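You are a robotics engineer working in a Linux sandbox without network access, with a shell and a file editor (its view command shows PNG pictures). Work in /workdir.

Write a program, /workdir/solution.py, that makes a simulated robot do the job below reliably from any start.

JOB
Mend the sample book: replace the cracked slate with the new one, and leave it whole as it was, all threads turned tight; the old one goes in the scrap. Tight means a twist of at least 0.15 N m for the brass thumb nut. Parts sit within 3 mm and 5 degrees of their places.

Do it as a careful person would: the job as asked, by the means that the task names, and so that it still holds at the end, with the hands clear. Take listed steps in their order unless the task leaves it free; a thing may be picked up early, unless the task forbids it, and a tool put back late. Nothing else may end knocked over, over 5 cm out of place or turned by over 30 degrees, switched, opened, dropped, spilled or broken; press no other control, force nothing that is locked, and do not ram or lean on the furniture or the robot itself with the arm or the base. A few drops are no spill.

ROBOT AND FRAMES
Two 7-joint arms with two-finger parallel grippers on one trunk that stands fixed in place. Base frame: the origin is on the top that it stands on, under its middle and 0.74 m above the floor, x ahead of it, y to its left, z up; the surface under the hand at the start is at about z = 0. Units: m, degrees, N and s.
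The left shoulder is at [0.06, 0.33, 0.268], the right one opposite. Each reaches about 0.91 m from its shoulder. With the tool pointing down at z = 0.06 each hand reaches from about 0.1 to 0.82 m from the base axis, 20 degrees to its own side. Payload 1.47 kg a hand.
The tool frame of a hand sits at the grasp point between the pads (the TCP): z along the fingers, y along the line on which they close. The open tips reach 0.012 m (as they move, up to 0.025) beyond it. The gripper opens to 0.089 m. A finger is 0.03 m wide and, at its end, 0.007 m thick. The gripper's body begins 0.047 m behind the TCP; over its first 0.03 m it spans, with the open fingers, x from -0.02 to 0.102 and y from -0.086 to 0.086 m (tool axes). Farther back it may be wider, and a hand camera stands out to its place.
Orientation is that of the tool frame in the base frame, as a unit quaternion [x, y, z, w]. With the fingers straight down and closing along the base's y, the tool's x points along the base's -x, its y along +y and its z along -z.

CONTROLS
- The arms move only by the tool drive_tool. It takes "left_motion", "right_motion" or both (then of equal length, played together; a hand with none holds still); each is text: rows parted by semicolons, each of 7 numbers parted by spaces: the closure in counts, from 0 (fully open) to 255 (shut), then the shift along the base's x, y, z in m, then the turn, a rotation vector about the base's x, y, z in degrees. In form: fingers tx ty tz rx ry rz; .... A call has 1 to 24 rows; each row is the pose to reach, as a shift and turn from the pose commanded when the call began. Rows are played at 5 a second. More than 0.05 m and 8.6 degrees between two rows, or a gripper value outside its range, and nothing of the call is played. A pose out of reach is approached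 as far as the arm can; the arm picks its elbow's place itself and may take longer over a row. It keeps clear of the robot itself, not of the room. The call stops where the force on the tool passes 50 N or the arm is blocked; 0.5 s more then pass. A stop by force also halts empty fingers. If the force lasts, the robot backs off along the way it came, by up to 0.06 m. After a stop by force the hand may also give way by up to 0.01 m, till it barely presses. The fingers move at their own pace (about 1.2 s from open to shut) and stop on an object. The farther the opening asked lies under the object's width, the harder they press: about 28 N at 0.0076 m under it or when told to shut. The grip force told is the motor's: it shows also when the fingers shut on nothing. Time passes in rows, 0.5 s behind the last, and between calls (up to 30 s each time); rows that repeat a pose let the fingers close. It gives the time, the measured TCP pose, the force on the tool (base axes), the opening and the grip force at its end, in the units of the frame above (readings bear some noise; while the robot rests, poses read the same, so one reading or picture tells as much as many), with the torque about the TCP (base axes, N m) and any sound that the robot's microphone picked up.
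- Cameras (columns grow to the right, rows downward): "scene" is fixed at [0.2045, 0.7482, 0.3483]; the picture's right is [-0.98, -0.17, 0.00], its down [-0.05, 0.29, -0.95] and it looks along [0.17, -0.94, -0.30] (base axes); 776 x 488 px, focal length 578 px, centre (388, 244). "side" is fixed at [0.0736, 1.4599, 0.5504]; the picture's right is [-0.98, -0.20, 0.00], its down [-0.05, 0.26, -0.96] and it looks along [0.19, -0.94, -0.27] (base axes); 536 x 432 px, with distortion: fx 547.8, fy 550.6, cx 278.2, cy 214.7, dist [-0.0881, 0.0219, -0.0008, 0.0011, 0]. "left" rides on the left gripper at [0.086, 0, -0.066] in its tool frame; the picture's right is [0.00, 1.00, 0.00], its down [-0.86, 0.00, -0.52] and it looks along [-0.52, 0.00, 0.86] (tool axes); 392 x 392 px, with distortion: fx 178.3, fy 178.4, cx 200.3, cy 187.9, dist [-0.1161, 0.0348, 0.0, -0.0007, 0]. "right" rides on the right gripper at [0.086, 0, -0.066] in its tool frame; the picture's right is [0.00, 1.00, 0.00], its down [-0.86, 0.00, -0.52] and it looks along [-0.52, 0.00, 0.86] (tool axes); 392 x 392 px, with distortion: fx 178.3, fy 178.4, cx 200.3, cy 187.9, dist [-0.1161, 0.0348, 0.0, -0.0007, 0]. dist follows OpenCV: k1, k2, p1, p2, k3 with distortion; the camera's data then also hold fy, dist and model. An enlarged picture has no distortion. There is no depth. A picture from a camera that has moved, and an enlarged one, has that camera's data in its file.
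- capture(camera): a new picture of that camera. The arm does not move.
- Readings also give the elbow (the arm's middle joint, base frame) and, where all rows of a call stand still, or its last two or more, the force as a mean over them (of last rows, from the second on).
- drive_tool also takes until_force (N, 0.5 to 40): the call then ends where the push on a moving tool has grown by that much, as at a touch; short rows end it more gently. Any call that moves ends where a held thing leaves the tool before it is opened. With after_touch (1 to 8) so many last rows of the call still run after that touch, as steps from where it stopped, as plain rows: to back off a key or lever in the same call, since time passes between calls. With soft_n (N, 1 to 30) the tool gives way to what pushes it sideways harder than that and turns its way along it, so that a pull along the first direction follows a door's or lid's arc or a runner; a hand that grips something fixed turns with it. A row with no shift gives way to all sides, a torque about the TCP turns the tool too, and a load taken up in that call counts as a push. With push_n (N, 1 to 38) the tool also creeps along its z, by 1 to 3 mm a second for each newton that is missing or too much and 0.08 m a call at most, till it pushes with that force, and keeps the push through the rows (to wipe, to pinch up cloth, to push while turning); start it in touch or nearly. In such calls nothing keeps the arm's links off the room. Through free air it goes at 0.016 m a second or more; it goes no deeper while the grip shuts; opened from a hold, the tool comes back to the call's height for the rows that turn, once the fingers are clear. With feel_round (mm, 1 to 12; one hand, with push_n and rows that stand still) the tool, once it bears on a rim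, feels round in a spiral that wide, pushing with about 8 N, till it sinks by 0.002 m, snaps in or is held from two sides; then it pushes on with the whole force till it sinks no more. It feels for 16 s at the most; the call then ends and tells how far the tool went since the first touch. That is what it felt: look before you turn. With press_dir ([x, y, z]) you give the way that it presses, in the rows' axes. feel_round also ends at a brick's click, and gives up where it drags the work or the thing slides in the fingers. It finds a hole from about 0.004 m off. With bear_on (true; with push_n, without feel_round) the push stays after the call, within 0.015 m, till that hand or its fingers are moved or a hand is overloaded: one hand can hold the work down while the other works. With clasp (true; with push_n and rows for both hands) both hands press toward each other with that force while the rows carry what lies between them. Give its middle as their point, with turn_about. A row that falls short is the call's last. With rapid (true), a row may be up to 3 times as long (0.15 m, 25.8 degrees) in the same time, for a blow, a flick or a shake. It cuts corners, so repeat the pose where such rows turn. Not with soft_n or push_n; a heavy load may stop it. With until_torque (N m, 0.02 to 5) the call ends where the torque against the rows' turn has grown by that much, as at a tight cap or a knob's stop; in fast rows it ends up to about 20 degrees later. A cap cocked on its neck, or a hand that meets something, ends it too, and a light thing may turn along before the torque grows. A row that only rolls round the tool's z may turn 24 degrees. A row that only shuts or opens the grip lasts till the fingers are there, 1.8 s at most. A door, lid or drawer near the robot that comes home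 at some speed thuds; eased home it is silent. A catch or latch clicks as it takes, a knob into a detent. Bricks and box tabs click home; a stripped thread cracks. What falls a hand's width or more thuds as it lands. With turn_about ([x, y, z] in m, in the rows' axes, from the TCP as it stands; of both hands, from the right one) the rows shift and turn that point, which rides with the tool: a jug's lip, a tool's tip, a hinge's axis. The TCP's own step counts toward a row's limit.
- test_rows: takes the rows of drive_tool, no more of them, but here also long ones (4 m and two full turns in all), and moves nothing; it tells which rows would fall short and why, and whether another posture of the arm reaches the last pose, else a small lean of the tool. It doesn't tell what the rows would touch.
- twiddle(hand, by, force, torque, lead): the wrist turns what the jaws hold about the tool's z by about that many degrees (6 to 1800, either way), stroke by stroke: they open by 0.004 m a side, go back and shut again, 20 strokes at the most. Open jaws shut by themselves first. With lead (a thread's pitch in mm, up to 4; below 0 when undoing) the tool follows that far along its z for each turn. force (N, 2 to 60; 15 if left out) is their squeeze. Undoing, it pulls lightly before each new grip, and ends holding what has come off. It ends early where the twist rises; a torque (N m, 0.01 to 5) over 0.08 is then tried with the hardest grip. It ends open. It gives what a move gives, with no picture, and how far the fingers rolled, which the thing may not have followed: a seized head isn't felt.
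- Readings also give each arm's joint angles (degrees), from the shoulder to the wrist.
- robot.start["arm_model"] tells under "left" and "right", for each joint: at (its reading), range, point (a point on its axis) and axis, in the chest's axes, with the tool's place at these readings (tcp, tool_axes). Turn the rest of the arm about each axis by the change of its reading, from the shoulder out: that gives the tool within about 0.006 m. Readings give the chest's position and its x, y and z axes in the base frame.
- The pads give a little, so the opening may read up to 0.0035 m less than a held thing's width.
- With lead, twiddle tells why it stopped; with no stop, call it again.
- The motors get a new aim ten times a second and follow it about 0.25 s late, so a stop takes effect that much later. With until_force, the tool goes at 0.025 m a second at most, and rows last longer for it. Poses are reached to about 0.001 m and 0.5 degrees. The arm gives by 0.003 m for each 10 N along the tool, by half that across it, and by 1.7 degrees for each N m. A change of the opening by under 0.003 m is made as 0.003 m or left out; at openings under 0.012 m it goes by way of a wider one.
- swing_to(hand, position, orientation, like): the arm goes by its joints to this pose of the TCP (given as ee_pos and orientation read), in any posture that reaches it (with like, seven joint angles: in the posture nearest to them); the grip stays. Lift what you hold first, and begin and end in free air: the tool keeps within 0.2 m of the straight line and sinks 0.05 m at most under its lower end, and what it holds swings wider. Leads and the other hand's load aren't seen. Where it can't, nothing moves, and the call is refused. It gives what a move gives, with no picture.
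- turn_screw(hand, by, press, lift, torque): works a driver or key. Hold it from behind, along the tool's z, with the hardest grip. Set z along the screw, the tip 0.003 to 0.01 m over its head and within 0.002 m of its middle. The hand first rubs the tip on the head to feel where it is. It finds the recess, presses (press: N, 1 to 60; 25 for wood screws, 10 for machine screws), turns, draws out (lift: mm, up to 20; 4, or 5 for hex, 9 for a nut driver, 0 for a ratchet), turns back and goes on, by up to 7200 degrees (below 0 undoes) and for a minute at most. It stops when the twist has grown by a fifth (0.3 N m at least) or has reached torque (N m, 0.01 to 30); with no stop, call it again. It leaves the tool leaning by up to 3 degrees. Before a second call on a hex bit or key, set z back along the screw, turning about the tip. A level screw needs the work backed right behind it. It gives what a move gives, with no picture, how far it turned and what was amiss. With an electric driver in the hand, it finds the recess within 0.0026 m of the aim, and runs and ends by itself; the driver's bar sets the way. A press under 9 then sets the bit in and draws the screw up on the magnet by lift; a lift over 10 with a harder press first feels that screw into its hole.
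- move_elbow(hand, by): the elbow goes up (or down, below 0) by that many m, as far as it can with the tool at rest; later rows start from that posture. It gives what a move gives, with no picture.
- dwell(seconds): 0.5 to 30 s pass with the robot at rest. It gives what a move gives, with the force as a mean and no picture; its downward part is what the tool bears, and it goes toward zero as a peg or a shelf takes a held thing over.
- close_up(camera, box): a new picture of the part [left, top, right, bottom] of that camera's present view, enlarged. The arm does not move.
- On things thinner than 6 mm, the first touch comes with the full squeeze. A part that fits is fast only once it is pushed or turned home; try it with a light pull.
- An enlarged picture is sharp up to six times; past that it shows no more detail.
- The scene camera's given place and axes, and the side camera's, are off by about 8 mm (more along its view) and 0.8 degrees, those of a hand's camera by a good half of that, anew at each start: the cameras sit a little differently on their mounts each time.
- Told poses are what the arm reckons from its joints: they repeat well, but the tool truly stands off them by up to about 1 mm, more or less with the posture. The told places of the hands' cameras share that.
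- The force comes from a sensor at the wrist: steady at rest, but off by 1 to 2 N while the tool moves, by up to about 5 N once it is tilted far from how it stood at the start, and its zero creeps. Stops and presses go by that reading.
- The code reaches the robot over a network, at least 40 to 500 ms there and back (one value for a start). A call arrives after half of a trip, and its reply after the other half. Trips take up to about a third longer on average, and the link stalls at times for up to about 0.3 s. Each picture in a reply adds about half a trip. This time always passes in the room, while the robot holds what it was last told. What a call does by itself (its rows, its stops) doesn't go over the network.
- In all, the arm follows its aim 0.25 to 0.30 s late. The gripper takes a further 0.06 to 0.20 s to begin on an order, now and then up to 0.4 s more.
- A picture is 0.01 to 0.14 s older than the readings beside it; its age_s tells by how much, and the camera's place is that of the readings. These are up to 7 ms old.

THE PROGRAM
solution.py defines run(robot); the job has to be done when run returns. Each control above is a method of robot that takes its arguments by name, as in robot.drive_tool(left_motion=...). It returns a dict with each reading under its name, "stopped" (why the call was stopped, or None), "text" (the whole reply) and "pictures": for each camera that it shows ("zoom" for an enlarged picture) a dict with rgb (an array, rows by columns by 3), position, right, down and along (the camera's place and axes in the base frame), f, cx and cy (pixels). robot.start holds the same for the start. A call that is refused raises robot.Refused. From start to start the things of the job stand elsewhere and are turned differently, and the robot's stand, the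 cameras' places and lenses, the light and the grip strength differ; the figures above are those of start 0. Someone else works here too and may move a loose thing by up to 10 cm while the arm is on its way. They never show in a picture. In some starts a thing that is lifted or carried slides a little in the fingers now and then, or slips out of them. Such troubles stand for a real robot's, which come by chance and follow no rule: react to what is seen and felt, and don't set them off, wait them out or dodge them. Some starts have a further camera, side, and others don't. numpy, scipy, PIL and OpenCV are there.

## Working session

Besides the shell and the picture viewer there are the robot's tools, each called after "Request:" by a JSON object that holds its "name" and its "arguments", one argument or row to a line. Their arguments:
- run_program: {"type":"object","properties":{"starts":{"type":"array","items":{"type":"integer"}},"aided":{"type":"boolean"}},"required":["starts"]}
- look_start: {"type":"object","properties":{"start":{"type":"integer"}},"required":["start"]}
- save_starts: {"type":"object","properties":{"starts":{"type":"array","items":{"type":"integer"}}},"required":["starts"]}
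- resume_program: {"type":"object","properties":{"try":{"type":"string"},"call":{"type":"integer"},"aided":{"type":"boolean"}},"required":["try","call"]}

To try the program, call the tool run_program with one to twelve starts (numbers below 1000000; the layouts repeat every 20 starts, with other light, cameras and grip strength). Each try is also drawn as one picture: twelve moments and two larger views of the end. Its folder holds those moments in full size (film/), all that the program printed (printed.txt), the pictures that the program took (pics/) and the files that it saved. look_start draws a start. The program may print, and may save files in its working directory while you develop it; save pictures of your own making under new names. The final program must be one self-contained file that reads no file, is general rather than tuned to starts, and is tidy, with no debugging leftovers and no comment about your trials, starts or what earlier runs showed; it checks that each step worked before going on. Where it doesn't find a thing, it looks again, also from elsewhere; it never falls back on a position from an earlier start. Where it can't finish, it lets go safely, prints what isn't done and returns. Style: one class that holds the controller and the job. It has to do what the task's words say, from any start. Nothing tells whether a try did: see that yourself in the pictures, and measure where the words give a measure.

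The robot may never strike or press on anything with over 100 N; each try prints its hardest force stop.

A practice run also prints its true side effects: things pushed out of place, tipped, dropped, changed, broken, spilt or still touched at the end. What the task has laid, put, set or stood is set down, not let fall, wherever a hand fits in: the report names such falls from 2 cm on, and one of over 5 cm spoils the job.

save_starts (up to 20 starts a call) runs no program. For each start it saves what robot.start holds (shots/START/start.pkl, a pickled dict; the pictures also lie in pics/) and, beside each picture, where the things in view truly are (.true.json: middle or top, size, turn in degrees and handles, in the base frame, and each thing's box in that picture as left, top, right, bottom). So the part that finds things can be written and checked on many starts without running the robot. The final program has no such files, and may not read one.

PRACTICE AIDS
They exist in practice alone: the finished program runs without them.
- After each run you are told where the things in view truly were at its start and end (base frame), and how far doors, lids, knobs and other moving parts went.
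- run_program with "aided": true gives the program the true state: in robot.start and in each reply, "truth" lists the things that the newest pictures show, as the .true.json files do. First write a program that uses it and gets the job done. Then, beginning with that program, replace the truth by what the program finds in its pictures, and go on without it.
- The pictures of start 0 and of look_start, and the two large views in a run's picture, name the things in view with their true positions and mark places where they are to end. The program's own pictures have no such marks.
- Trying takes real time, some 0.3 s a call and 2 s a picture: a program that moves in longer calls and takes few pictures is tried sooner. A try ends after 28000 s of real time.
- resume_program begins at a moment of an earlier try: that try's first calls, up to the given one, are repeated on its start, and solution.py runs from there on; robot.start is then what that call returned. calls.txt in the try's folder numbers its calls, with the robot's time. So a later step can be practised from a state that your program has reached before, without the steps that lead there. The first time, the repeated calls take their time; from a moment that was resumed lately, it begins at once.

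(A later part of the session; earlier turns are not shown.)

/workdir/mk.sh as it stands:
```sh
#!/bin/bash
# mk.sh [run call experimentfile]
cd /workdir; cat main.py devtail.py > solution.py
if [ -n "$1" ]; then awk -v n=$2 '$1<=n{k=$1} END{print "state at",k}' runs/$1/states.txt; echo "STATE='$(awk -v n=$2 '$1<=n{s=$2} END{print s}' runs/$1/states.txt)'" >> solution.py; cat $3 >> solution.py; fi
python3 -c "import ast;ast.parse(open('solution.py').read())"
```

```bash
cd /workdir && sed -n 1180,1570p main.py; sed -n 120,140p devtail.py
```

```text
        room = self.clearance(~self.free | self.taken(self.held))
        headroom = self.clearance(self.tall | self.footprint(self.top))

        def space(place):
            way = self.carry(place, np.linspace((start, 0, 0), (end, 0, 0), 25))[:, :2]
            spare = min(self.on_map(room, way[:15]).min() - 0.04, self.on_map(headroom, way).min() - 0.06, 0.05)
            return spare - 0.001 * self.gap(place, self.aim)

        place = max((self.from_polar(distance, azimuth, 0.0, wrist) for wrist in wrists
                     for distance in distances for azimuth in range(-70, 50, 5)), key=space)
        if space(place) < 0:
            raise RuntimeError('there is no room to turn the %s over' % self.held.name)
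        return place

    def turn_over(self):
        """Stand the plate that is held by one end on its other end, and lay it over, pivoting between the pads."""
        length, _, depth = SIZE['plate']
        foot = self.turning_place(0.0, 0.36, (0.24, 0.28, 0.32), (0, -20, 20, -40, 40))
        lever = length / 2 + self.in_hand[0, 3]

        def held_at(lean, pitch, radius):
            """The tool pitched so, with its pads this far from the plate's foot and leaning so far beyond it."""
            across, up = math.sin(math.radians(lean)), math.cos(math.radians(lean))
            pads = foot @ self.frame((radius * across, 0, -radius * up - depth / 2 * across))
            return pads @ self.nudge(np.radians([0, 0, 0, 0, -pitch, 0])) @ self.frame((0, 0, -PAD_MIDDLE))

        self.travel(held_at(5, 0, lever + 0.02))
        self.play([held_at(5, pitch, lever + 0.02) for pitch in (*range(5, 100, 5), 95, 95)])
        self.move(held_at(5, 95, lever - 0.01), step=0.002, until_force=4.0)
        lever = self.carry(self.aim, (0, 0, PAD_MIDDLE))[2] - 0.001
        self.play([held_at(5 + 80 * share, 95 * (1 - share ** 1.5), lever) for share in np.linspace(0, 1, 48)])
        self.move(held_at(90, 0, lever), step=0.002, until_force=8.0)
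        self.in_hand, self.held.inverted = self.frame((0, 0, 0), 180) @ self.in_hand, False
        self.let_go()

    def righting_pitch(self):
        """How far the hand has to pitch its camera up to turn the nut face up; 0 if it is not held for that."""
        offset = self.carry(self.in_hand, (0, 0, -SIZE['nut'][2] / 2))[0]
        if self.held is not self.nut or not self.needs_turning(self.nut) or self.stance or offset > -RIM_GRIP / 2:
            return 0.0
        if self.tilt(self.in_hand) < ON_RIM:
            return 180.0
        return max(0.0, math.degrees(math.atan2(self.in_hand[0, 2], -self.in_hand[2, 2])))

    def right_nut(self):
        """Set the nut down pitched face up; one that is upside down gets only as far as its rim at one go."""
        place = self.at_height(self.turning_place(0.03, -0.33, (0.36, 0.42, 0.48, 0.32), (60, -60, 80)), CARRY_HEIGHT)
        self.travel(place)
        self.move(place @ self.nudge(np.radians([0, 0, 0, 0, min(0.7 * self.righting_pitch(), 75.0), 0])))
        self.nut.inverted = False
        self.tip_down()
        self.move(self.at_height(place, HOVER_HEIGHT))

    def lay_aside(self):
        """Lay the held thing on a free part of the table."""
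        thing = self.held
        if self.righting_pitch():
            return self.right_nut()
        for _ in range(3):
            spot = self.free_spot(thing)
            if self.tilt(self.in_hand) > ASKEW:
                yaw = self.yaw(spot) - self.yaw(FINGERS_DOWN @ self.in_hand)
                self.travel(self.upright(spot[:2, 3], CARRY_HEIGHT, yaw))
                return self.tip_down()
            if self.lay_down(spot):
                return
            thing.pose = spot
            self.free &= ~self.footprint(thing)
        raise RuntimeError('no free place was found for the %s' % thing.name)

    def reachable_goal(self):
        """The goal nearest in turn that the load can be brought to as it is held; None if there is none."""
        hold, now = np.linalg.inv(self.in_hand), self.aim @ self.in_hand
        goals = self.delivers(self.held, hold, self.stance, spare=-0.003) if self.tilt(self.in_hand) < 8 else []
        return min(goals, key=lambda goal: abs(self.wrap(self.yaw(goal) - self.yaw(now))), default=None)

    def scrap_plate(self):
        """Lay the held plate in the middle of the tray."""
        if self.reachable_goal() is not None:
            self.locate_past_load(self.tray, self.yaw(self.reachable_goal() @ np.linalg.inv(self.in_hand)), 0.125)
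        if self.reachable_goal() is None:
            return self.lay_aside()
        if not self.lay_down(self.reachable_goal()):
            raise RuntimeError('something is in the way in the tray')

    def line_up(self, seat, off_centre):
        """Hold the load, if it is no more off centre than this, over the post; gives the tool pose for its seat."""
        for _ in range(3):
            self.travel(self.at_height(seat @ np.linalg.inv(self.in_hand), CARRY_HEIGHT))
            before = self.in_hand
            if not self.inspect_load() or self.tilt(self.in_hand) > 8 or abs(self.in_hand[0, 3]) > off_centre:
                break
            if self.gap(before, self.in_hand) < 0.003:
                return seat @ np.linalg.inv(self.in_hand)
        name = self.held.name
        self.lay_aside()
        raise RuntimeError('the %s has shifted in the fingers' % name)

    def grope(self, goal, count, torque):
        """The goal after one more step of a spiral; given the torque of what bears, only that hole takes the step."""
        angles = np.sqrt(11.0 * np.array([count, count + 1]))
        step = np.diff(0.00014 * angles * np.exp(1j * angles))[0]
        if torque is None:
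            return self.shifted(goal, step.real, step.imag)
        plate = goal @ self.in_hand
        span = math.copysign(PIN_X - POST_X, -torque @ plate[:3, 1])
        swing = self.frame((0.6 * step.real, step.imag / 2, 0), math.degrees(step.imag / span))
        return plate @ swing @ np.linalg.inv(self.in_hand)

    def give_way(self, goal, push, torque):
        """The goal, moved as far as a side force has bent the arm and a little farther."""
        gain = 1 + 1.2 / np.linalg.norm(push[:2])
        turned = goal @ self.frame((0, 0, 0), -gain * torque[2] / TWIST_STIFFNESS)
        return self.shifted(turned, *gain * push[:2] / SIDE_STIFFNESS)

    def feed(self, goal, depth):
        """Work the load down the post by this depth: give way to side forces, and peck round where it bears.

        Gives the goal as corrected, and whether the load got there.
        """
        over = POST_TOP + SIZE[self.held.shape][2] - (goal @ self.in_hand)[2, 3]
        sunk, lag, ledge, count = -0.003, np.zeros(2), np.inf, 0
        self.move(self.shifted(goal, z=over - sunk), step=0.004, rest=3)
        force, moment = self.force(), self.moment()
        while count < 45:
            push, torque, tool, peck = self.force() - force, self.moment() - moment, self.tool(), []
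            bears = push[2] > 1.5
            if np.linalg.norm(push[:2]) > 1.0 + 0.4 * bears * push[2]:
                goal = self.give_way(goal, push, torque)
            elif not bears:
                lag = np.clip(lag + 0.5 * (goal - tool)[:2, 3], -0.0012, 0.0012)
            if bears:
                if tool[2, 3] < ledge - 0.0012:
                    ledge, count = tool[2, 3], 0
                goal = self.grope(goal, count, torque if sunk > SIZE['plate'][2] else None)
                peck = [self.shifted(self.aim, z=0.0005 + 0.0004 * push[2])]
                peck += [self.at_height(self.shifted(goal, *lag), peck[0][2, 3])] * 2
                sunk -= 0.0005 * (push[2] > 4.0)
                count += 1
            elif sunk >= depth:
                return self.shifted(goal, *lag), True
            else:
                sunk = min(depth, sunk + 0.0014)
            self.play(peck + [self.shifted(goal, *lag, over - sunk)] * 4)
        return goal, False

    def slide_home(self, goal):
        """Slide the plate down post and pin, going on from where it rubs. False if it does not get to the stack."""
        for _ in range(8):
            near = self.tool()[2, 3] < goal[2, 3] + 0.005
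            if self.move(self.shifted(goal, z=-0.005 if near else 0.003), step=0.001 if near else 0.003, until_force=4.0):
                if abs(self.tool()[2, 3] - goal[2, 3]) < 0.002:
                    return True
                goal = self.at_height(self.aim, goal[2, 3])
            elif near:
                break
        return False

    def thread_plate(self):
        """Put the held plate on the book's post and pin, and let go once it lies on the stack."""
        plate = self.held
        if plate.inverted:
            by_end = abs(self.in_hand[0, 3] - END_GRIP) < 0.005
            return self.turn_over() if by_end and not self.stance else self.lay_aside()
        if self.reachable_goal() is not None and abs(self.in_hand[0, 3]) < 0.012:
            self.locate_past_load(self.top, self.yaw(self.top.pose @ np.linalg.inv(self.in_hand)), 0.09)
        if self.reachable_goal() is None or abs(self.in_hand[0, 3]) >= 0.012:
            return self.lay_aside()
        goal, on = self.feed(self.line_up(self.reachable_goal(), 0.015), POST_TOP - POST_SHOULDER + 0.003)
        if not on or not self.slide_home(goal):
            raise RuntimeError('the %s does not go home' % plate.name)
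        self.let_go()

    # ------------------------------------------------------------------ the nut

    def rolled(self, tool, angle):
        """A tool pose turned anticlockwise, as seen from above, and risen as the thread does."""
        return self.shifted(tool @ self.frame((0, 0, 0), -angle), z=THREAD_PITCH * angle / 360)

    def grasp_nut(self, tightening):
        """Bring the open fingers round the nut on its post; gives that pose and the turn of one stroke."""
        grips = self.grips(self.nut)
        if not grips:
            raise RuntimeError('the nut is out of reach')
        stance = grips[0][0]
        first, last = STROKE[stance][::-1] if tightening else STROKE[stance]
        height = np.clip(self.nut.pose[2, 3], NUT_TOP, NUT_TOP + THREAD_LENGTH) + GRIP_HEIGHT['nut']
        grip = self.from_polar(*self.polar(self.nut.pose[:2, 3]), height, first)
        self.lower_open_hand(stance, grip, OPENING['nut'], self.nut)
        return grip, last - first

    def unscrew(self):
        """Turn the nut off its post, stroke by stroke, under a light pull that tells when it is free."""
        nut, pull = self.nut, 0.0012
        grip, stroke = self.grasp_nut(tightening=False)
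        for _ in range(math.ceil(9 * 360 / stroke)):
            self.move(grip, turn_step=22.0, rest=3)
            unloaded = self.force()
            self.close_on(nut)
            self.move(self.shifted(self.rolled(grip, 10.0), z=pull), turn_step=10.0)
            self.move(self.shifted(self.rolled(grip, stroke), z=pull), turn_step=22.0, rest=3)
            if (self.force() - unloaded)[2] > -1.8:
                if not self.move(self.shifted(self.aim, z=0.008), step=0.001, until_force=3.0):
                    nut.pose = self.level(self.shifted(self.tool(), z=-GRIP_HEIGHT['nut']))
                    self.take_up(nut)
                    return self.lift()
            self.set_opening(OPENING['nut'])
            grip = self.at_height(grip, self.rolled(grip, stroke)[2, 3])
        raise RuntimeError('the nut does not come off')

    def start_nut(self):
        """Put the held nut on the post and give it its first turn."""
        if self.nut.inverted or self.reachable_goal() is None:
            return self.lay_aside()
        yaw = max((self.yaw(self.top.pose) + way for way in (0, 180)),
                  key=lambda yaw: self.leeway(self.top.pose[:2, 3], yaw, self.stance))
        self.locate_past_load(self.top, yaw, 0.06)
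        if self.reachable_goal() is None:
            return self.lay_aside()
        last, first = STROKE[self.stance]
        *post, height = self.reachable_goal()[:3, 3]
        yaw = self.polar(post)[1] + first + self.yaw(FINGERS_DOWN @ self.in_hand)
        goal = self.line_up(self.frame((*post, height + THREAD_LENGTH), yaw), 0.004)
        goal, on = self.feed(goal, 0.003)
        if not on:
            raise RuntimeError('the nut does not go on the post')
        pressed = self.at_height(goal, min(self.aim[2, 3], self.tool()[2, 3]) - 0.002)
        self.move(pressed, step=0.001)
        self.move(self.rolled(pressed, last - first), turn_step=12.0, until_torque=SNUG_TORQUE)
        self.let_go()

    def tighten(self):
        """Turn the nut down, stroke by stroke, till it twice withstands the torque. False if it only spins."""
        grip, stroke = self.grasp_nut(tightening=True)
        for _ in range(math.ceil(9 * 360 / -stroke)):
            self.move(grip, turn_step=22.0)
            self.close_on(self.nut)
            end = self.shifted(self.rolled(grip, stroke), z=-0.0002)
            tight = (self.move(end, turn_step=12.0, until_torque=SNUG_TORQUE)
                     and all(self.move(end, turn_step=2.0, until_torque=TIGHT_TORQUE) for _ in range(2)))
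            self.set_opening(OPENING['nut'])
            if tight:
                break
            grip = self.at_height(grip, max(self.rolled(grip, stroke)[2, 3], NUT_TOP + GRIP_HEIGHT['nut']))
        self.nut.pose = self.at_height(self.nut.pose, NUT_TOP)
        self.rise()
        return tight

    # ------------------------------------------------------------------ the job

    def on_post(self):
        seat = self.goals(self.nut)[0]
        return self.gap(self.nut.pose, seat, axes=2) < 0.005 and self.tilt(self.nut.pose) < 15

    def within_tray(self, thing):
        corners = self.carry(np.linalg.inv(self.tray.pose) @ thing.pose, self.vertices(thing.shape))
        return bool(np.all(abs(corners[:, :2]) < np.array(SIZE['tray'][:2]) / 2) and np.all(corners[:, 2] < 0))

    def is_aside(self, thing):
        """Whether a thing lies flat on the table, with room round it and well away from the book."""
        body = self.carry(thing.pose, self.vertices(thing.shape))
        by_book = self.footprint(thing) & self.footprint(self.top, BOOK_BERTH + 0.005)
        return (body[:, 2].max() < SIZE[thing.shape][2] + 0.006 and self.room(body, thing).min() > 0.012
                and not by_book.any() and not self.within_tray(thing))

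    def is_scrapped(self, plate):
        if self.within_tray(plate):
            self.search(self.tray)
        return self.within_tray(plate)

    def is_in_book(self, plate):
        """Whether a plate lies in its place on the stack; if so, it counts as the book's top from now on."""
        seat = self.goals(plate)[0]
        if plate.inverted or self.gap(plate.pose, seat) > 0.004 or np.linalg.norm(self.turn(plate.pose, seat)) > 3:
            return False
        self.things = self.others(self.top)
        plate.pose, self.top = self.level(plate.pose, seat[2, 3]), plate
        return True

    def recover(self):
        """After a mishap, get the hand clear, with its load if it still has one."""
        if self.strained and self.aim[2, 3] > POST_TOP + 0.03:
            inward = self.shoulder + (0.35, 0.0) - self.aim[:2, 3]
            self.move(self.shifted(self.aim, *0.04 * inward / np.linalg.norm(inward)))
        if self.held is not None:
            return self.lift()
        if self.closure == 255:
            self.set_opening(min(max(self.width() + 0.014, OPENING['nut']), FULL_OPENING))
        self.rise()

    def attempt(self, step, tries=4):
        """Repeat a step until it reports success."""
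        troubled = False
        for _ in range(tries):
            try:
                if troubled:
                    self.recover()
                troubled = False
                if step() is not False:
                    return
            except (RuntimeError, self.robot.Refused) as trouble:
                print('Trying again:', trouble)
                troubled = True
        raise TimeoutError('a step failed %d times' % tries)

    def bring(self, thing, arrived, put):
        """Move a thing with put until a picture shows that it has arrived; at length, dare to reach a little farther."""
        rounds = itertools.count()

        def step():
            self.daring = min(0.02, 0.004 * max(0, next(rounds) - 7))
            if self.held is None:
                self.locate(thing)
                if arrived(thing):
                    return True
                self.pick(thing)
            if self.held is not None:
                self.lay_aside() if self.strained else put()
            return False

        self.attempt(step, tries=20)

    def open_book(self):
        """Take off the nut and the plates down to the cracked slate; gives the plates laid aside."""
        def nut_is_off(nut):
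            if self.on_post() or nut.pose[2, 3] < NUT_TOP - 0.01:
                return self.is_aside(nut)
            self.search(self.top)
            return False

        self.nut.pose = self.goals(self.nut)[0]
        self.bring(self.nut, nut_is_off, self.lay_aside)
        lifted = []
        while self.top.pose[2, 3] > BACK_SIZE[2] + SIZE['plate'][2] / 2:
            plate = self.top
            self.attempt(lambda: self.locate(plate))
            if np.linalg.norm((plate.colour - SLATE)[:2]) < 0.15:
                plate.name, plate.colour, self.cracked_slate = 'cracked slate', self.new_slate.colour, plate
                return lifted
            self.bring(plate, self.is_aside, self.lay_aside)
            lifted.append(plate)
        raise RuntimeError('there is no slate in the book')

    def fasten(self):
        """Screw the nut on. False if it had to come off again: tight too high up, or upside down and never tight."""
        self.bring(self.nut, lambda nut: self.on_post(), self.start_nut)
        self.nut.inverted = not self.tighten()
        self.locate(self.nut)
        if self.on_post() and not self.nut.inverted and self.nut.pose[2, 3] < NUT_TOP + THREAD_LENGTH / 2:
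            return True
        self.bring(self.nut, self.is_aside, self.lay_aside)
        return False

    def mend(self):
        self.attempt(self.make_ready)
        self.attempt(self.survey, tries=2)
        self.attempt(self.calibrate)
        lifted = self.open_book()
        self.to_do.pop(0)
        self.bring(self.cracked_slate, self.is_scrapped, self.scrap_plate)
        self.to_do.pop(0)
        self.bring(self.new_slate, self.is_in_book, self.thread_plate)
        self.to_do.pop(0)
        for plate in reversed(lifted):
            self.bring(plate, self.is_in_book, self.thread_plate)
        self.to_do.pop(0)
        self.attempt(self.fasten)
        self.to_do.pop(0)

    def withdraw(self):
        """Lay down what the hand holds, and lift it clear."""
        self.recover()
        if self.held is not None:
            self.lay_aside()
        self.rise(HOVER_HEIGHT + 0.06)

    def run(self):
        for stage in (self.mend, lambda: self.attempt(self.withdraw)):
            try:
                stage()
            except Exception as trouble:
                print('Stopped:', trouble)
        print('Not done: ' + '; '.join(self.to_do) if self.to_do else 'The book is mended.')


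def run(robot):
    BookMender(robot).run()
def run(robot):
    d=Dev(robot,STATE)
    try: experiment(d) if STATE else d.run()
    except Exception: traceback.print_exc(file=sys.stdout)
    print('calls',d.n,'time',d.reading['time_s'])
```

```bash
cd /workdir && ./mk.sh && tail -3 solution.py
```

```text
    try: experiment(d) if STATE else d.run()
    except Exception: traceback.print_exc(file=sys.stdout)
    print('calls',d.n,'time',d.reading['time_s'])
```

Request:
{"name": "run_program", "arguments": {
  "starts": [3000,3001,3002,3003,3004,3005,3006,3007,3008,3009,3010,2013],
  "aided": false
}}

```text
start 3000: the program ran to its end; ended at 669 s after 386 calls; force stops 0; side effects: none; picture: runs/048_start3000/film.png
truly, at the start (base frame, m): sample book back middle [0.387, -0.143, 0.039], turned -132.0 degrees; cork sample middle [0.387, -0.143, 0.021], turned -132.0 degrees; brick sample middle [0.387, -0.143, 0.031], turned -132.0 degrees; new slate middle [0.276, -0.373, 0.005], turned 157.0 degrees; oak sample middle [0.387, -0.143, 0.051], turned -132.0 degrees; sample book cover middle [0.387, -0.143, 0.061], turned -132.0 degrees; brass thumb nut middle [0.427, -0.099, 0.073], turned -132.0 degrees; cracked slate middle [0.387, -0.143, 0.041], turned -132.0 degrees; scrap top [0.359, 0.162, 0.004], turned -107.0 degrees; sample book leaflet middle [0.656, -0.11, 0.133], turned -104.0 degrees; scrap tray middle [0.359, 0.162, 0.013], turned -107.0 degrees
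truly, at the end (base frame, m): sample book back middle [0.386, -0.143, 0.039], turned -132.0 degrees; cork sample middle [0.386, -0.143, 0.021], turned -132.0 degrees; brick sample middle [0.386, -0.143, 0.031], turned -132.0 degrees; new slate middle [0.386, -0.143, 0.041], turned -132.0 degrees; oak sample middle [0.386, -0.143, 0.051], turned -131.0 degrees; sample book cover middle [0.386, -0.143, 0.061], turned -131.0 degrees; brass thumb nut middle [0.425, -0.098, 0.073], turned 10.0 degrees; cracked slate middle [0.358, 0.162, 0.009], turned -106.0 degrees; scrap top [0.359, 0.162, 0.004], turned -107.0 degrees; sample book leaflet middle [0.656, -0.11, 0.133], turned -104.0 degrees; scrap tray middle [0.359, 0.162, 0.013], turned -107.0 degrees
The book is mended.
calls 386 time 668.8

start 3001: the program ran to its end; ended at 620 s after 395 calls; force stops 0; side effects: none; picture: runs/048_start3001/film.png
truly, at the start (base frame, m): sample book back middle [0.449, -0.022, 0.039], turned -111.0 degrees; cork sample middle [0.449, -0.022, 0.021], turned -111.0 degrees; brick sample middle [0.449, -0.022, 0.031], turned -111.0 degrees; new slate middle [0.18, -0.165, 0.005], turned -85.0 degrees; oak sample middle [0.449, -0.022, 0.051], turned -111.0 degrees; sample book cover middle [0.449, -0.022, 0.061], turned -111.0 degrees; brass thumb nut middle [0.471, 0.034, 0.073], turned -111.0 degrees; cracked slate middle [0.449, -0.022, 0.041], turned -111.0 degrees; scrap top [0.254, 0.089, 0.004], turned -103.0 degrees; scrap tray middle [0.254, 0.089, 0.013], turned -103.0 degrees; sample book leaflet middle [0.671, -0.046, 0.133], turned -84.0 degrees
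truly, at the end (base frame, m): sample book back middle [0.449, -0.022, 0.039], turned -111.0 degrees; cork sample middle [0.449, -0.021, 0.021], turned -111.0 degrees; brick sample middle [0.449, -0.021, 0.031], turned -111.0 degrees; new slate middle [0.449, -0.022, 0.041], turned -112.0 degrees; oak sample middle [0.449, -0.022, 0.051], turned -111.0 degrees; sample book cover middle [0.449, -0.021, 0.061], turned -111.0 degrees; brass thumb nut middle [0.471, 0.034, 0.073], turned 9.0 degrees; cracked slate middle [0.252, 0.09, 0.009], turned -103.0 degrees; scrap top [0.254, 0.089, 0.004], turned -103.0 degrees; sample book leaflet middle [0.671, -0.046, 0.133], turned -84.0 degrees; scrap tray middle [0.254, 0.089, 0.013], turned -103.0 degrees
T: the sample left the fingers
T: met the new slate
The book is mended.
calls 395 time 619.9

start 3002: the program ran to its end; ended at 579 s after 365 calls; force stops 0; side effects: none; picture: runs/048_start3002/film.png
truly, at the start (base frame, m): sample book back middle [0.255, -0.207, 0.039], turned -160.0 degrees; cork sample middle [0.255, -0.207, 0.021], turned -160.0 degrees; brick sample middle [0.255, -0.207, 0.031], turned -160.0 degrees; new slate middle [0.282, -0.39, 0.005], turned 108.0 degrees; oak sample middle [0.255, -0.207, 0.051], turned -160.0 degrees; sample book cover middle [0.255, -0.207, 0.061], turned -160.0 degrees; brass thumb nut middle [0.312, -0.187, 0.073], turned -160.0 degrees; cracked slate middle [0.255, -0.207, 0.041], turned -160.0 degrees; scrap top [0.236, 0.165, 0.004], turned -74.0 degrees; sample book leaflet middle [0.563, -0.026, 0.133], turned -103.0 degrees; tape measure middle [0.63, -0.7, 0.033], turned -115.0 degrees
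truly, at the end (base frame, m): sample book back middle [0.255, -0.209, 0.039], turned -161.0 degrees; cork sample middle [0.255, -0.209, 0.021], turned -161.0 degrees; brick sample middle [0.255, -0.209, 0.031], turned -161.0 degrees; new slate middle [0.256, -0.208, 0.041], turned -161.0 degrees; oak sample middle [0.256, -0.209, 0.051], turned -161.0 degrees; sample book cover middle [0.256, -0.208, 0.061], turned -161.0 degrees; brass thumb nut middle [0.312, -0.189, 0.073], turned -47.0 degrees; cracked slate middle [0.234, 0.165, 0.009], turned -73.0 degrees; scrap top [0.236, 0.165, 0.004], turned -74.0 degrees; sample book leaflet middle [0.563, -0.026, 0.133], turned -103.0 degrees; scrap tray middle [0.236, 0.165, 0.013], turned -74.0 degrees
The book is mended.
calls 365 time 578.8

start 3003: the program ran to its end; ended at 1197 s after 676 calls; force stops 0; side effects: none; picture: runs/048_start3003/film.png
truly, at the start (base frame, m): sample book back middle [0.285, -0.27, 0.039], turned -111.0 degrees; cork sample middle [0.285, -0.27, 0.021], turned -111.0 degrees; brick sample middle [0.285, -0.27, 0.031], turned -111.0 degrees; new slate middle [0.313, -0.499, 0.005], turned 2.0 degrees; oak sample middle [0.285, -0.27, 0.051], turned -111.0 degrees; sample book cover middle [0.285, -0.27, 0.061], turned -111.0 degrees; brass thumb nut middle [0.306, -0.214, 0.073], turned -111.0 degrees; cracked slate middle [0.285, -0.27, 0.041], turned -111.0 degrees; scrap top [0.368, 0.114, 0.004], turned -109.0 degrees; sample book leaflet middle [0.608, -0.083, 0.133], turned -99.0 degrees; scrap tray middle [0.368, 0.114, 0.013], turned -109.0 degrees
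truly, at the end (base frame, m): sample book back middle [0.295, -0.273, 0.039], turned -99.0 degrees; cork sample middle [0.295, -0.273, 0.021], turned -99.0 degrees; brick sample middle [0.295, -0.273, 0.031], turned -99.0 degrees; new slate middle [0.295, -0.273, 0.041], turned -99.0 degrees; oak sample middle [0.295, -0.273, 0.051], turned -99.0 degrees; sample book cover middle [0.294, -0.274, 0.061], turned -99.0 degrees; brass thumb nut middle [0.304, -0.214, 0.073], turned 48.0 degrees; cracked slate middle [0.368, 0.112, 0.009], turned -110.0 degrees; scrap top [0.368, 0.114, 0.004], turned -109.0 degrees; sample book leaflet middle [0.608, -0.083, 0.133], turned -99.0 degrees; scrap tray middle [0.368, 0.114, 0.013], turned -109.0 degrees
T: the thumb nut left the fingers
T: the cover left the fingers
T: the cover does not go home
T: the thumb nut left the fingers
The book is mended.
calls 676 time 1197.0

start 3004: the program ran to its end; ended at 915 s after 509 calls; force stops 0; side effects: none; picture: runs/048_start3004/film.png
truly, at the start (base frame, m): sample book back middle [0.192, -0.188, 0.039], turned -93.0 degrees; cork sample middle [0.192, -0.188, 0.021], turned -93.0 degrees; brick sample middle [0.192, -0.188, 0.031], turned -93.0 degrees; new slate middle [0.345, -0.288, 0.005], turned -110.0 degrees; oak sample middle [0.192, -0.188, 0.051], turned -93.0 degrees; sample book cover middle [0.192, -0.188, 0.061], turned -93.0 degrees; brass thumb nut middle [0.196, -0.128, 0.073], turned -93.0 degrees; cracked slate middle [0.192, -0.188, 0.041], turned -93.0 degrees; scrap top [0.326, 0.061, 0.004], turned -103.0 degrees; scrap tray middle [0.326, 0.061, 0.013], turned -103.0 degrees; sample book leaflet middle [0.609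, -0.197, 0.133], turned -77.0 degrees
truly, at the end (base frame, m): sample book back middle [0.192, -0.189, 0.039], turned -93.0 degrees; cork sample middle [0.192, -0.188, 0.021], turned -93.0 degrees; brick sample middle [0.192, -0.188, 0.031], turned -93.0 degrees; new slate middle [0.192, -0.188, 0.041], turned -93.0 degrees; oak sample middle [0.192, -0.188, 0.051], turned -93.0 degrees; sample book cover middle [0.192, -0.189, 0.061], turned -93.0 degrees; brass thumb nut middle [0.195, -0.129, 0.073], turned 55.0 degrees; cracked slate middle [0.325, 0.045, 0.009], turned -103.0 degrees; scrap top [0.326, 0.061, 0.004], turned -103.0 degrees; scrap tray middle [0.326, 0.061, 0.013], turned -103.0 degrees; sample book leaflet middle [0.609, -0.197, 0.133], turned -77.0 degrees
T: the cover left the fingers
The book is mended.
calls 509 time 914.8

start 3005: the program ran to its end; ended at 658 s after 388 calls; force stops 0; side effects: none; picture: runs/048_start3005/film.png
truly, at the start (base frame, m): sample book back middle [0.273, -0.233, 0.039], turned -139.0 degrees; cork sample middle [0.273, -0.233, 0.021], turned -139.0 degrees; brick sample middle [0.273, -0.233, 0.031], turned -139.0 degrees; new slate middle [0.209, -0.483, 0.005], turned 45.0 degrees; oak sample middle [0.273, -0.233, 0.051], turned -139.0 degrees; sample book cover middle [0.273, -0.233, 0.061], turned -139.0 degrees; brass thumb nut middle [0.318, -0.194, 0.073], turned -139.0 degrees; cracked slate middle [0.273, -0.233, 0.041], turned -139.0 degrees; scrap top [0.177, 0.068, 0.004], turned -99.0 degrees; sample book leaflet middle [0.553, -0.317, 0.133], turned -96.0 degrees; scrap tray middle [0.177, 0.068, 0.013], turned -99.0 degrees
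truly, at the end (base frame, m): sample book back middle [0.272, -0.234, 0.039], turned -138.0 degrees; cork sample middle [0.272, -0.234, 0.021], turned -138.0 degrees; brick sample middle [0.272, -0.234, 0.031], turned -138.0 degrees; new slate middle [0.272, -0.234, 0.041], turned -138.0 degrees; oak sample middle [0.272, -0.234, 0.051], turned -138.0 degrees; sample book cover middle [0.272, -0.234, 0.061], turned -138.0 degrees; brass thumb nut middle [0.317, -0.194, 0.073], turned -33.0 degrees; cracked slate middle [0.176, 0.069, 0.009], turned -98.0 degrees; scrap top [0.177, 0.068, 0.004], turned -99.0 degrees; sample book leaflet middle [0.553, -0.317, 0.133], turned -96.0 degrees; scrap tray middle [0.177, 0.068, 0.013], turned -99.0 degrees
The book is mended.
calls 388 time 658.4

start 3006: the program ran to its end; ended at 886 s after 420 calls; force stops 0; side effects: none; picture: runs/048_start3006/film.png
truly, at the start (base frame, m): sample book back middle [0.317, -0.246, 0.039], turned -38.0 degrees; cork sample middle [0.317, -0.246, 0.021], turned -38.0 degrees; brick sample middle [0.317, -0.246, 0.031], turned -38.0 degrees; new slate middle [0.259, -0.479, 0.005], turned -140.0 degrees; oak sample middle [0.317, -0.246, 0.051], turned -38.0 degrees; sample book cover middle [0.317, -0.246, 0.061], turned -38.0 degrees; brass thumb nut middle [0.27, -0.208, 0.073], turned -38.0 degrees; cracked slate middle [0.317, -0.246, 0.041], turned -38.0 degrees; scrap top [0.326, 0.018, 0.004], turned -74.0 degrees; sample book leaflet middle [0.604, -0.375, 0.133], turned -94.0 degrees; scrap tray middle [0.326, 0.018, 0.013], turned -74.0 degrees
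truly, at the end (base frame, m): sample book back middle [0.317, -0.246, 0.039], turned -38.0 degrees; cork sample middle [0.317, -0.246, 0.021], turned -38.0 degrees; brick sample middle [0.317, -0.246, 0.031], turned -38.0 degrees; new slate middle [0.318, -0.246, 0.041], turned -38.0 degrees; oak sample middle [0.318, -0.246, 0.051], turned -38.0 degrees; sample book cover middle [0.317, -0.246, 0.061], turned -38.0 degrees; brass thumb nut middle [0.27, -0.209, 0.073], turned 87.0 degrees; cracked slate middle [0.325, 0.018, 0.009], turned -74.0 degrees; scrap top [0.326, 0.018, 0.004], turned -74.0 degrees; scrap tray middle [0.326, 0.018, 0.013], turned -74.0 degrees; sample book leaflet middle [0.604, -0.375, 0.133], turned -94.0 degrees
T: the sample left the fingers
The book is mended.
calls 420 time 885.4

start 3007: the program ran to its end; ended at 654 s after 375 calls; force stops 0; side effects: none; picture: runs/048_start3007/film.png
truly, at the start (base frame, m): sample book back middle [0.211, -0.052, 0.039], turned -86.0 degrees; cork sample middle [0.211, -0.052, 0.021], turned -86.0 degrees; brick sample middle [0.211, -0.052, 0.031], turned -86.0 degrees; new slate middle [0.258, -0.379, 0.005], turned -177.0 degrees; oak sample middle [0.211, -0.052, 0.051], turned -86.0 degrees; sample book cover middle [0.211, -0.052, 0.061], turned -86.0 degrees; brass thumb nut middle [0.207, 0.008, 0.073], turned -86.0 degrees; cracked slate middle [0.211, -0.052, 0.041], turned -86.0 degrees; scrap top [0.422, 0.078, 0.004], turned -122.0 degrees; scrap tray middle [0.422, 0.078, 0.013], turned -122.0 degrees; sample book leaflet middle [0.652, -0.19, 0.133], turned -92.0 degrees
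truly, at the end (base frame, m): sample book back middle [0.21, -0.052, 0.039], turned -85.0 degrees; cork sample middle [0.21, -0.052, 0.021], turned -85.0 degrees; brick sample middle [0.21, -0.052, 0.031], turned -85.0 degrees; new slate middle [0.21, -0.052, 0.041], turned -85.0 degrees; oak sample middle [0.21, -0.052, 0.051], turned -85.0 degrees; sample book cover middle [0.21, -0.052, 0.061], turned -85.0 degrees; brass thumb nut middle [0.205, 0.007, 0.073], turned 62.0 degrees; cracked slate middle [0.422, 0.076, 0.009], turned -122.0 degrees; scrap top [0.422, 0.078, 0.004], turned -122.0 degrees; scrap tray middle [0.422, 0.078, 0.013], turned -122.0 degrees
The book is mended.
calls 375 time 653.5

start 3008: the program ran to its end; ended at 793 s after 422 calls; force stops 0; side effects: none; picture: runs/048_start3008/film.png
truly, at the start (base frame, m): sample book back middle [0.343, -0.161, 0.039], turned -45.0 degrees; cork sample middle [0.343, -0.161, 0.021], turned -45.0 degrees; brick sample middle [0.343, -0.161, 0.031], turned -45.0 degrees; new slate middle [0.205, -0.405, 0.005], turned 64.0 degrees; oak sample middle [0.343, -0.161, 0.051], turned -45.0 degrees; sample book cover middle [0.343, -0.161, 0.061], turned -45.0 degrees; brass thumb nut middle [0.301, -0.119, 0.073], turned -45.0 degrees; cracked slate middle [0.343, -0.161, 0.041], turned -45.0 degrees; scrap top [0.285, 0.159, 0.004], turned -56.0 degrees; sample book leaflet middle [0.563, -0.257, 0.133], turned -90.0 degrees; scrap tray middle [0.285, 0.159, 0.013], turned -56.0 degrees
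truly, at the end (base frame, m): sample book back middle [0.36, -0.136, 0.039], turned -17.0 degrees; cork sample middle [0.36, -0.135, 0.021], turned -16.0 degrees; brick sample middle [0.36, -0.135, 0.031], turned -16.0 degrees; new slate middle [0.36, -0.136, 0.041], turned -17.0 degrees; oak sample middle [0.36, -0.136, 0.051], turned -17.0 degrees; sample book cover middle [0.359, -0.136, 0.061], turned -16.0 degrees; brass thumb nut middle [0.302, -0.119, 0.073], turned -146.0 degrees; cracked slate middle [0.286, 0.161, 0.009], turned -55.0 degrees; scrap top [0.285, 0.159, 0.004], turned -56.0 degrees; sample book leaflet middle [0.564, -0.257, 0.133], turned -90.0 degrees; scrap tray middle [0.285, 0.159, 0.013], turned -56.0 degrees
The book is mended.
calls 422 time 793.1

start 3009: the program ran to its end; ended at 711 s after 409 calls; force stops 0; side effects: none; picture: runs/048_start3009/film.png
truly, at the start (base frame, m): sample book back middle [0.171, -0.083, 0.039], turned -103.0 degrees; cork sample middle [0.171, -0.083, 0.021], turned -103.0 degrees; brick sample middle [0.171, -0.083, 0.031], turned -103.0 degrees; new slate middle [0.361, -0.035, 0.005], turned 179.0 degrees; oak sample middle [0.171, -0.083, 0.051], turned -103.0 degrees; sample book cover middle [0.171, -0.083, 0.061], turned -103.0 degrees; brass thumb nut middle [0.184, -0.024, 0.073], turned -103.0 degrees; cracked slate middle [0.171, -0.083, 0.041], turned -103.0 degrees; scrap top [0.222, 0.202, 0.004], turned -75.0 degrees; sample book leaflet middle [0.599, -0.127, 0.133], turned -88.0 degrees; scrap tray middle [0.222, 0.202, 0.013], turned -75.0 degrees
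truly, at the end (base frame, m): sample book back middle [0.171, -0.083, 0.039], turned -104.0 degrees; cork sample middle [0.171, -0.083, 0.021], turned -104.0 degrees; brick sample middle [0.171, -0.083, 0.031], turned -104.0 degrees; new slate middle [0.171, -0.083, 0.041], turned -104.0 degrees; oak sample middle [0.171, -0.083, 0.051], turned -104.0 degrees; sample book cover middle [0.172, -0.083, 0.061], turned -104.0 degrees; brass thumb nut middle [0.186, -0.025, 0.073], turned 45.0 degrees; cracked slate middle [0.221, 0.199, 0.009], turned -75.0 degrees; scrap top [0.222, 0.202, 0.004], turned -75.0 degrees; scrap tray middle [0.222, 0.202, 0.013], turned -75.0 degrees; sample book leaflet middle [0.599, -0.127, 0.133], turned -88.0 degrees
T: met the new slate
The book is mended.
calls 409 time 710.9

start 3010: the program ran to its end; ended at 661 s after 381 calls; force stops 0; side effects: none; picture: runs/048_start3010/film.png
truly, at the start (base frame, m): sample book back middle [0.273, -0.231, 0.039], turned -88.0 degrees; cork sample middle [0.273, -0.231, 0.021], turned -88.0 degrees; brick sample middle [0.273, -0.231, 0.031], turned -88.0 degrees; new slate middle [0.319, -0.396, 0.005], turned -8.0 degrees; oak sample middle [0.273, -0.231, 0.051], turned -88.0 degrees; sample book cover middle [0.273, -0.231, 0.061], turned -88.0 degrees; brass thumb nut middle [0.271, -0.171, 0.073], turned -88.0 degrees; cracked slate middle [0.273, -0.231, 0.041], turned -88.0 degrees; scrap top [0.513, 0.05, 0.004], turned -99.0 degrees; scrap tray middle [0.513, 0.05, 0.013], turned -99.0 degrees; sample book leaflet middle [0.555, -0.314, 0.133], turned -99.0 degrees
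truly, at the end (base frame, m): sample book back middle [0.273, -0.232, 0.039], turned -88.0 degrees; cork sample middle [0.273, -0.232, 0.021], turned -88.0 degrees; brick sample middle [0.273, -0.231, 0.031], turned -88.0 degrees; new slate middle [0.274, -0.232, 0.041], turned -88.0 degrees; oak sample middle [0.274, -0.231, 0.051], turned -88.0 degrees; sample book cover middle [0.273, -0.232, 0.061], turned -88.0 degrees; brass thumb nut middle [0.271, -0.172, 0.073], turned 15.0 degrees; cracked slate middle [0.514, 0.05, 0.009], turned -100.0 degrees; scrap top [0.513, 0.05, 0.004], turned -99.0 degrees; sample book leaflet middle [0.555, -0.314, 0.133], turned -99.0 degrees; scrap tray middle [0.513, 0.05, 0.013], turned -99.0 degrees
The book is mended.
calls 381 time 660.7

start 2013: the program ran to its end; ended at 797 s after 416 calls; force stops 0; side effects: none; picture: runs/048_start2013/film.png
truly, at the start (base frame, m): sample book back middle [0.356, -0.184, 0.039], turned -78.0 degrees; cork sample middle [0.356, -0.184, 0.021], turned -78.0 degrees; brick sample middle [0.356, -0.184, 0.031], turned -78.0 degrees; new slate middle [0.42, -0.467, 0.005], turned -73.0 degrees; oak sample middle [0.356, -0.184, 0.051], turned -78.0 degrees; sample book cover middle [0.356, -0.184, 0.061], turned -78.0 degrees; brass thumb nut middle [0.344, -0.125, 0.073], turned -78.0 degrees; cracked slate middle [0.356, -0.184, 0.041], turned -78.0 degrees; scrap top [0.178, 0.078, 0.004], turned -72.0 degrees; sample book leaflet middle [0.571, -0.039, 0.133], turned -43.0 degrees; scrap tray middle [0.178, 0.078, 0.013], turned -72.0 degrees
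truly, at the end (base frame, m): sample book back middle [0.355, -0.184, 0.039], turned -77.0 degrees; cork sample middle [0.355, -0.184, 0.021], turned -77.0 degrees; brick sample middle [0.355, -0.184, 0.031], turned -77.0 degrees; new slate middle [0.356, -0.183, 0.041], turned -77.0 degrees; oak sample middle [0.355, -0.183, 0.051], turned -77.0 degrees; sample book cover middle [0.355, -0.183, 0.061], turned -77.0 degrees; brass thumb nut middle [0.342, -0.125, 0.073], turned 41.0 degrees; cracked slate middle [0.175, 0.078, 0.009], turned -72.0 degrees; scrap top [0.178, 0.078, 0.004], turned -72.0 degrees; sample book leaflet middle [0.571, -0.039, 0.133], turned -43.0 degrees; scrap tray middle [0.178, 0.078, 0.013], turned -72.0 degrees
T: the cover left the fingers
T: the fingers missed the thumb nut
T: the arm fell short of its aim
The book is mended.
calls 416 time 797.3
```

```bash
cd /workdir && cat lg.sh; grep -n "NOTE\|FEED\|FED" runs/048_start3008/log.txt | cut -c1-130 | head -60
```

```text
#!/bin/bash
# lg.sh run from to
awk -v a=$2 -v b=$3 '/^[0-9]/{n=$1} n>=a && n<=b' runs/$1/log.txt | sed -E 's/ q \[[^]]*\]//; s/ guess \([^)]*\)//; s/, /,/g' | cut -c1-${4:-190}
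34:   NOTE thumb nut (300.4 -118.8 80.6 y-44.59 t-0.00,0.00) moved 0.2 
142:   NOTE thumb nut (410.2 -7.2 14.0 y119.84 t0.00,0.00) moved 1.2 
147:   NOTE cover (360.5 -135.1 66.0 y-16.85 t-0.00,0.00) moved 31.3 
151:   NOTE cover (360.6 -135.2 66.0 y-16.90 t-0.00,0.00) moved 0.1 
154:   NOTE cover (360.7 -135.2 66.0 y-16.89 t-0.00,0.00) moved 0.1 
176:   NOTE cover (339.8 -291.6 10.0 y-20.19 t-0.00,0.00) moved 0.3 
180:   NOTE sample (360.7 -135.1 56.0 y-16.91 t-0.00,0.00) moved 0.2 
183:   NOTE sample (360.7 -135.1 56.0 y-16.92 t-0.00,0.00) moved 0.0 
204:   NOTE sample (509.9 60.9 10.0 y-20.94 t-0.00,0.00) moved 0.6 
208:   NOTE sample (360.3 -135.4 46.0 y-16.84 t-0.00,0.00) moved 0.5 
211:   NOTE cracked slate (360.3 -135.3 46.0 y-16.84 t-0.00,0.00) moved 0.0 
223:   NOTE scrap tray (285.2 161.4 26.0 y124.51 t0.00,0.00) moved 1.7 
238:   NOTE cracked slate (286.1 161.0 14.2 y-55.38 t-0.00,0.00) moved 1.0 
245:   NOTE scrap tray (283.8 159.0 26.0 y124.45 t0.00,0.00) moved 2.7 
251:   NOTE new slate (204.8 -404.5 10.0 y64.42 t0.00,0.00) moved 10.4 
278:   NOTE new slate (279.7 -441.0 10.0 y68.88 t0.00,0.00) moved 0.6 
292:   NOTE sample (360.5 -134.9 36.0 y-16.82 t-0.00,0.00) moved 0.5 
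297:   FEED (360.6 -136.3 60.6 y163.02 t0.00,0.00) 0.018
318:   FED (361.3 -135.4 60.6 y162.90 t0.00,0.00) True 20 calls
328:   NOTE new slate (360.8 -135.7 46.3 y-16.99 t-0.00,0.00) moved 1.6 
332:   NOTE sample (509.9 61.1 10.0 y-20.93 t-0.00,0.00) moved 0.2 
345:   NOTE new slate (360.9 -135.4 46.0 y-16.99 t-0.00,0.00) moved 0.3 
350:   FEED (360.6 -135.3 70.1 y-16.93 t0.00,0.00) 0.018
380:   FED (360.0 -135.9 70.1 y-16.66 t0.00,0.00) True 29 calls
388:   NOTE sample (360.8 -135.4 56.4 y-17.09 t-0.00,0.00) moved 0.3 
392:   NOTE cover (339.6 -291.9 10.0 y-20.20 t-0.00,0.00) moved 0.3 
405:   NOTE sample (360.3 -135.5 56.0 y-17.13 t-0.00,0.00) moved 0.5 
410:   FEED (358.9 -135.1 80.2 y-17.00 t0.00,0.00) 0.018
429:   FED (359.8 -135.0 80.2 y-17.06 t0.00,0.00) True 18 calls
436:   NOTE cover (360.0 -135.3 66.0 y-16.78 t-0.00,0.00) moved 0.6 
440:   NOTE thumb nut (410.3 -7.5 14.0 y119.84 t0.00,0.00) moved 0.3 
454:   NOTE cover (360.2 -135.4 66.0 y-16.78 t-0.00,0.00) moved 0.2 
459:   FEED (302.9 -119.2 100.9 y116.10 t0.00,0.00) 0.003
466:   FED (303.6 -119.2 100.9 y116.10 t0.00,0.00) True 6 calls
475:   NOTE thumb nut (302.6 -118.5 87.3 y41.10 t0.00,0.00) moved 0.3 
541:   NOTE thumb nut (302.1 -118.8 80.4 y41.10 t0.00,0.00) moved 0.6 
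```

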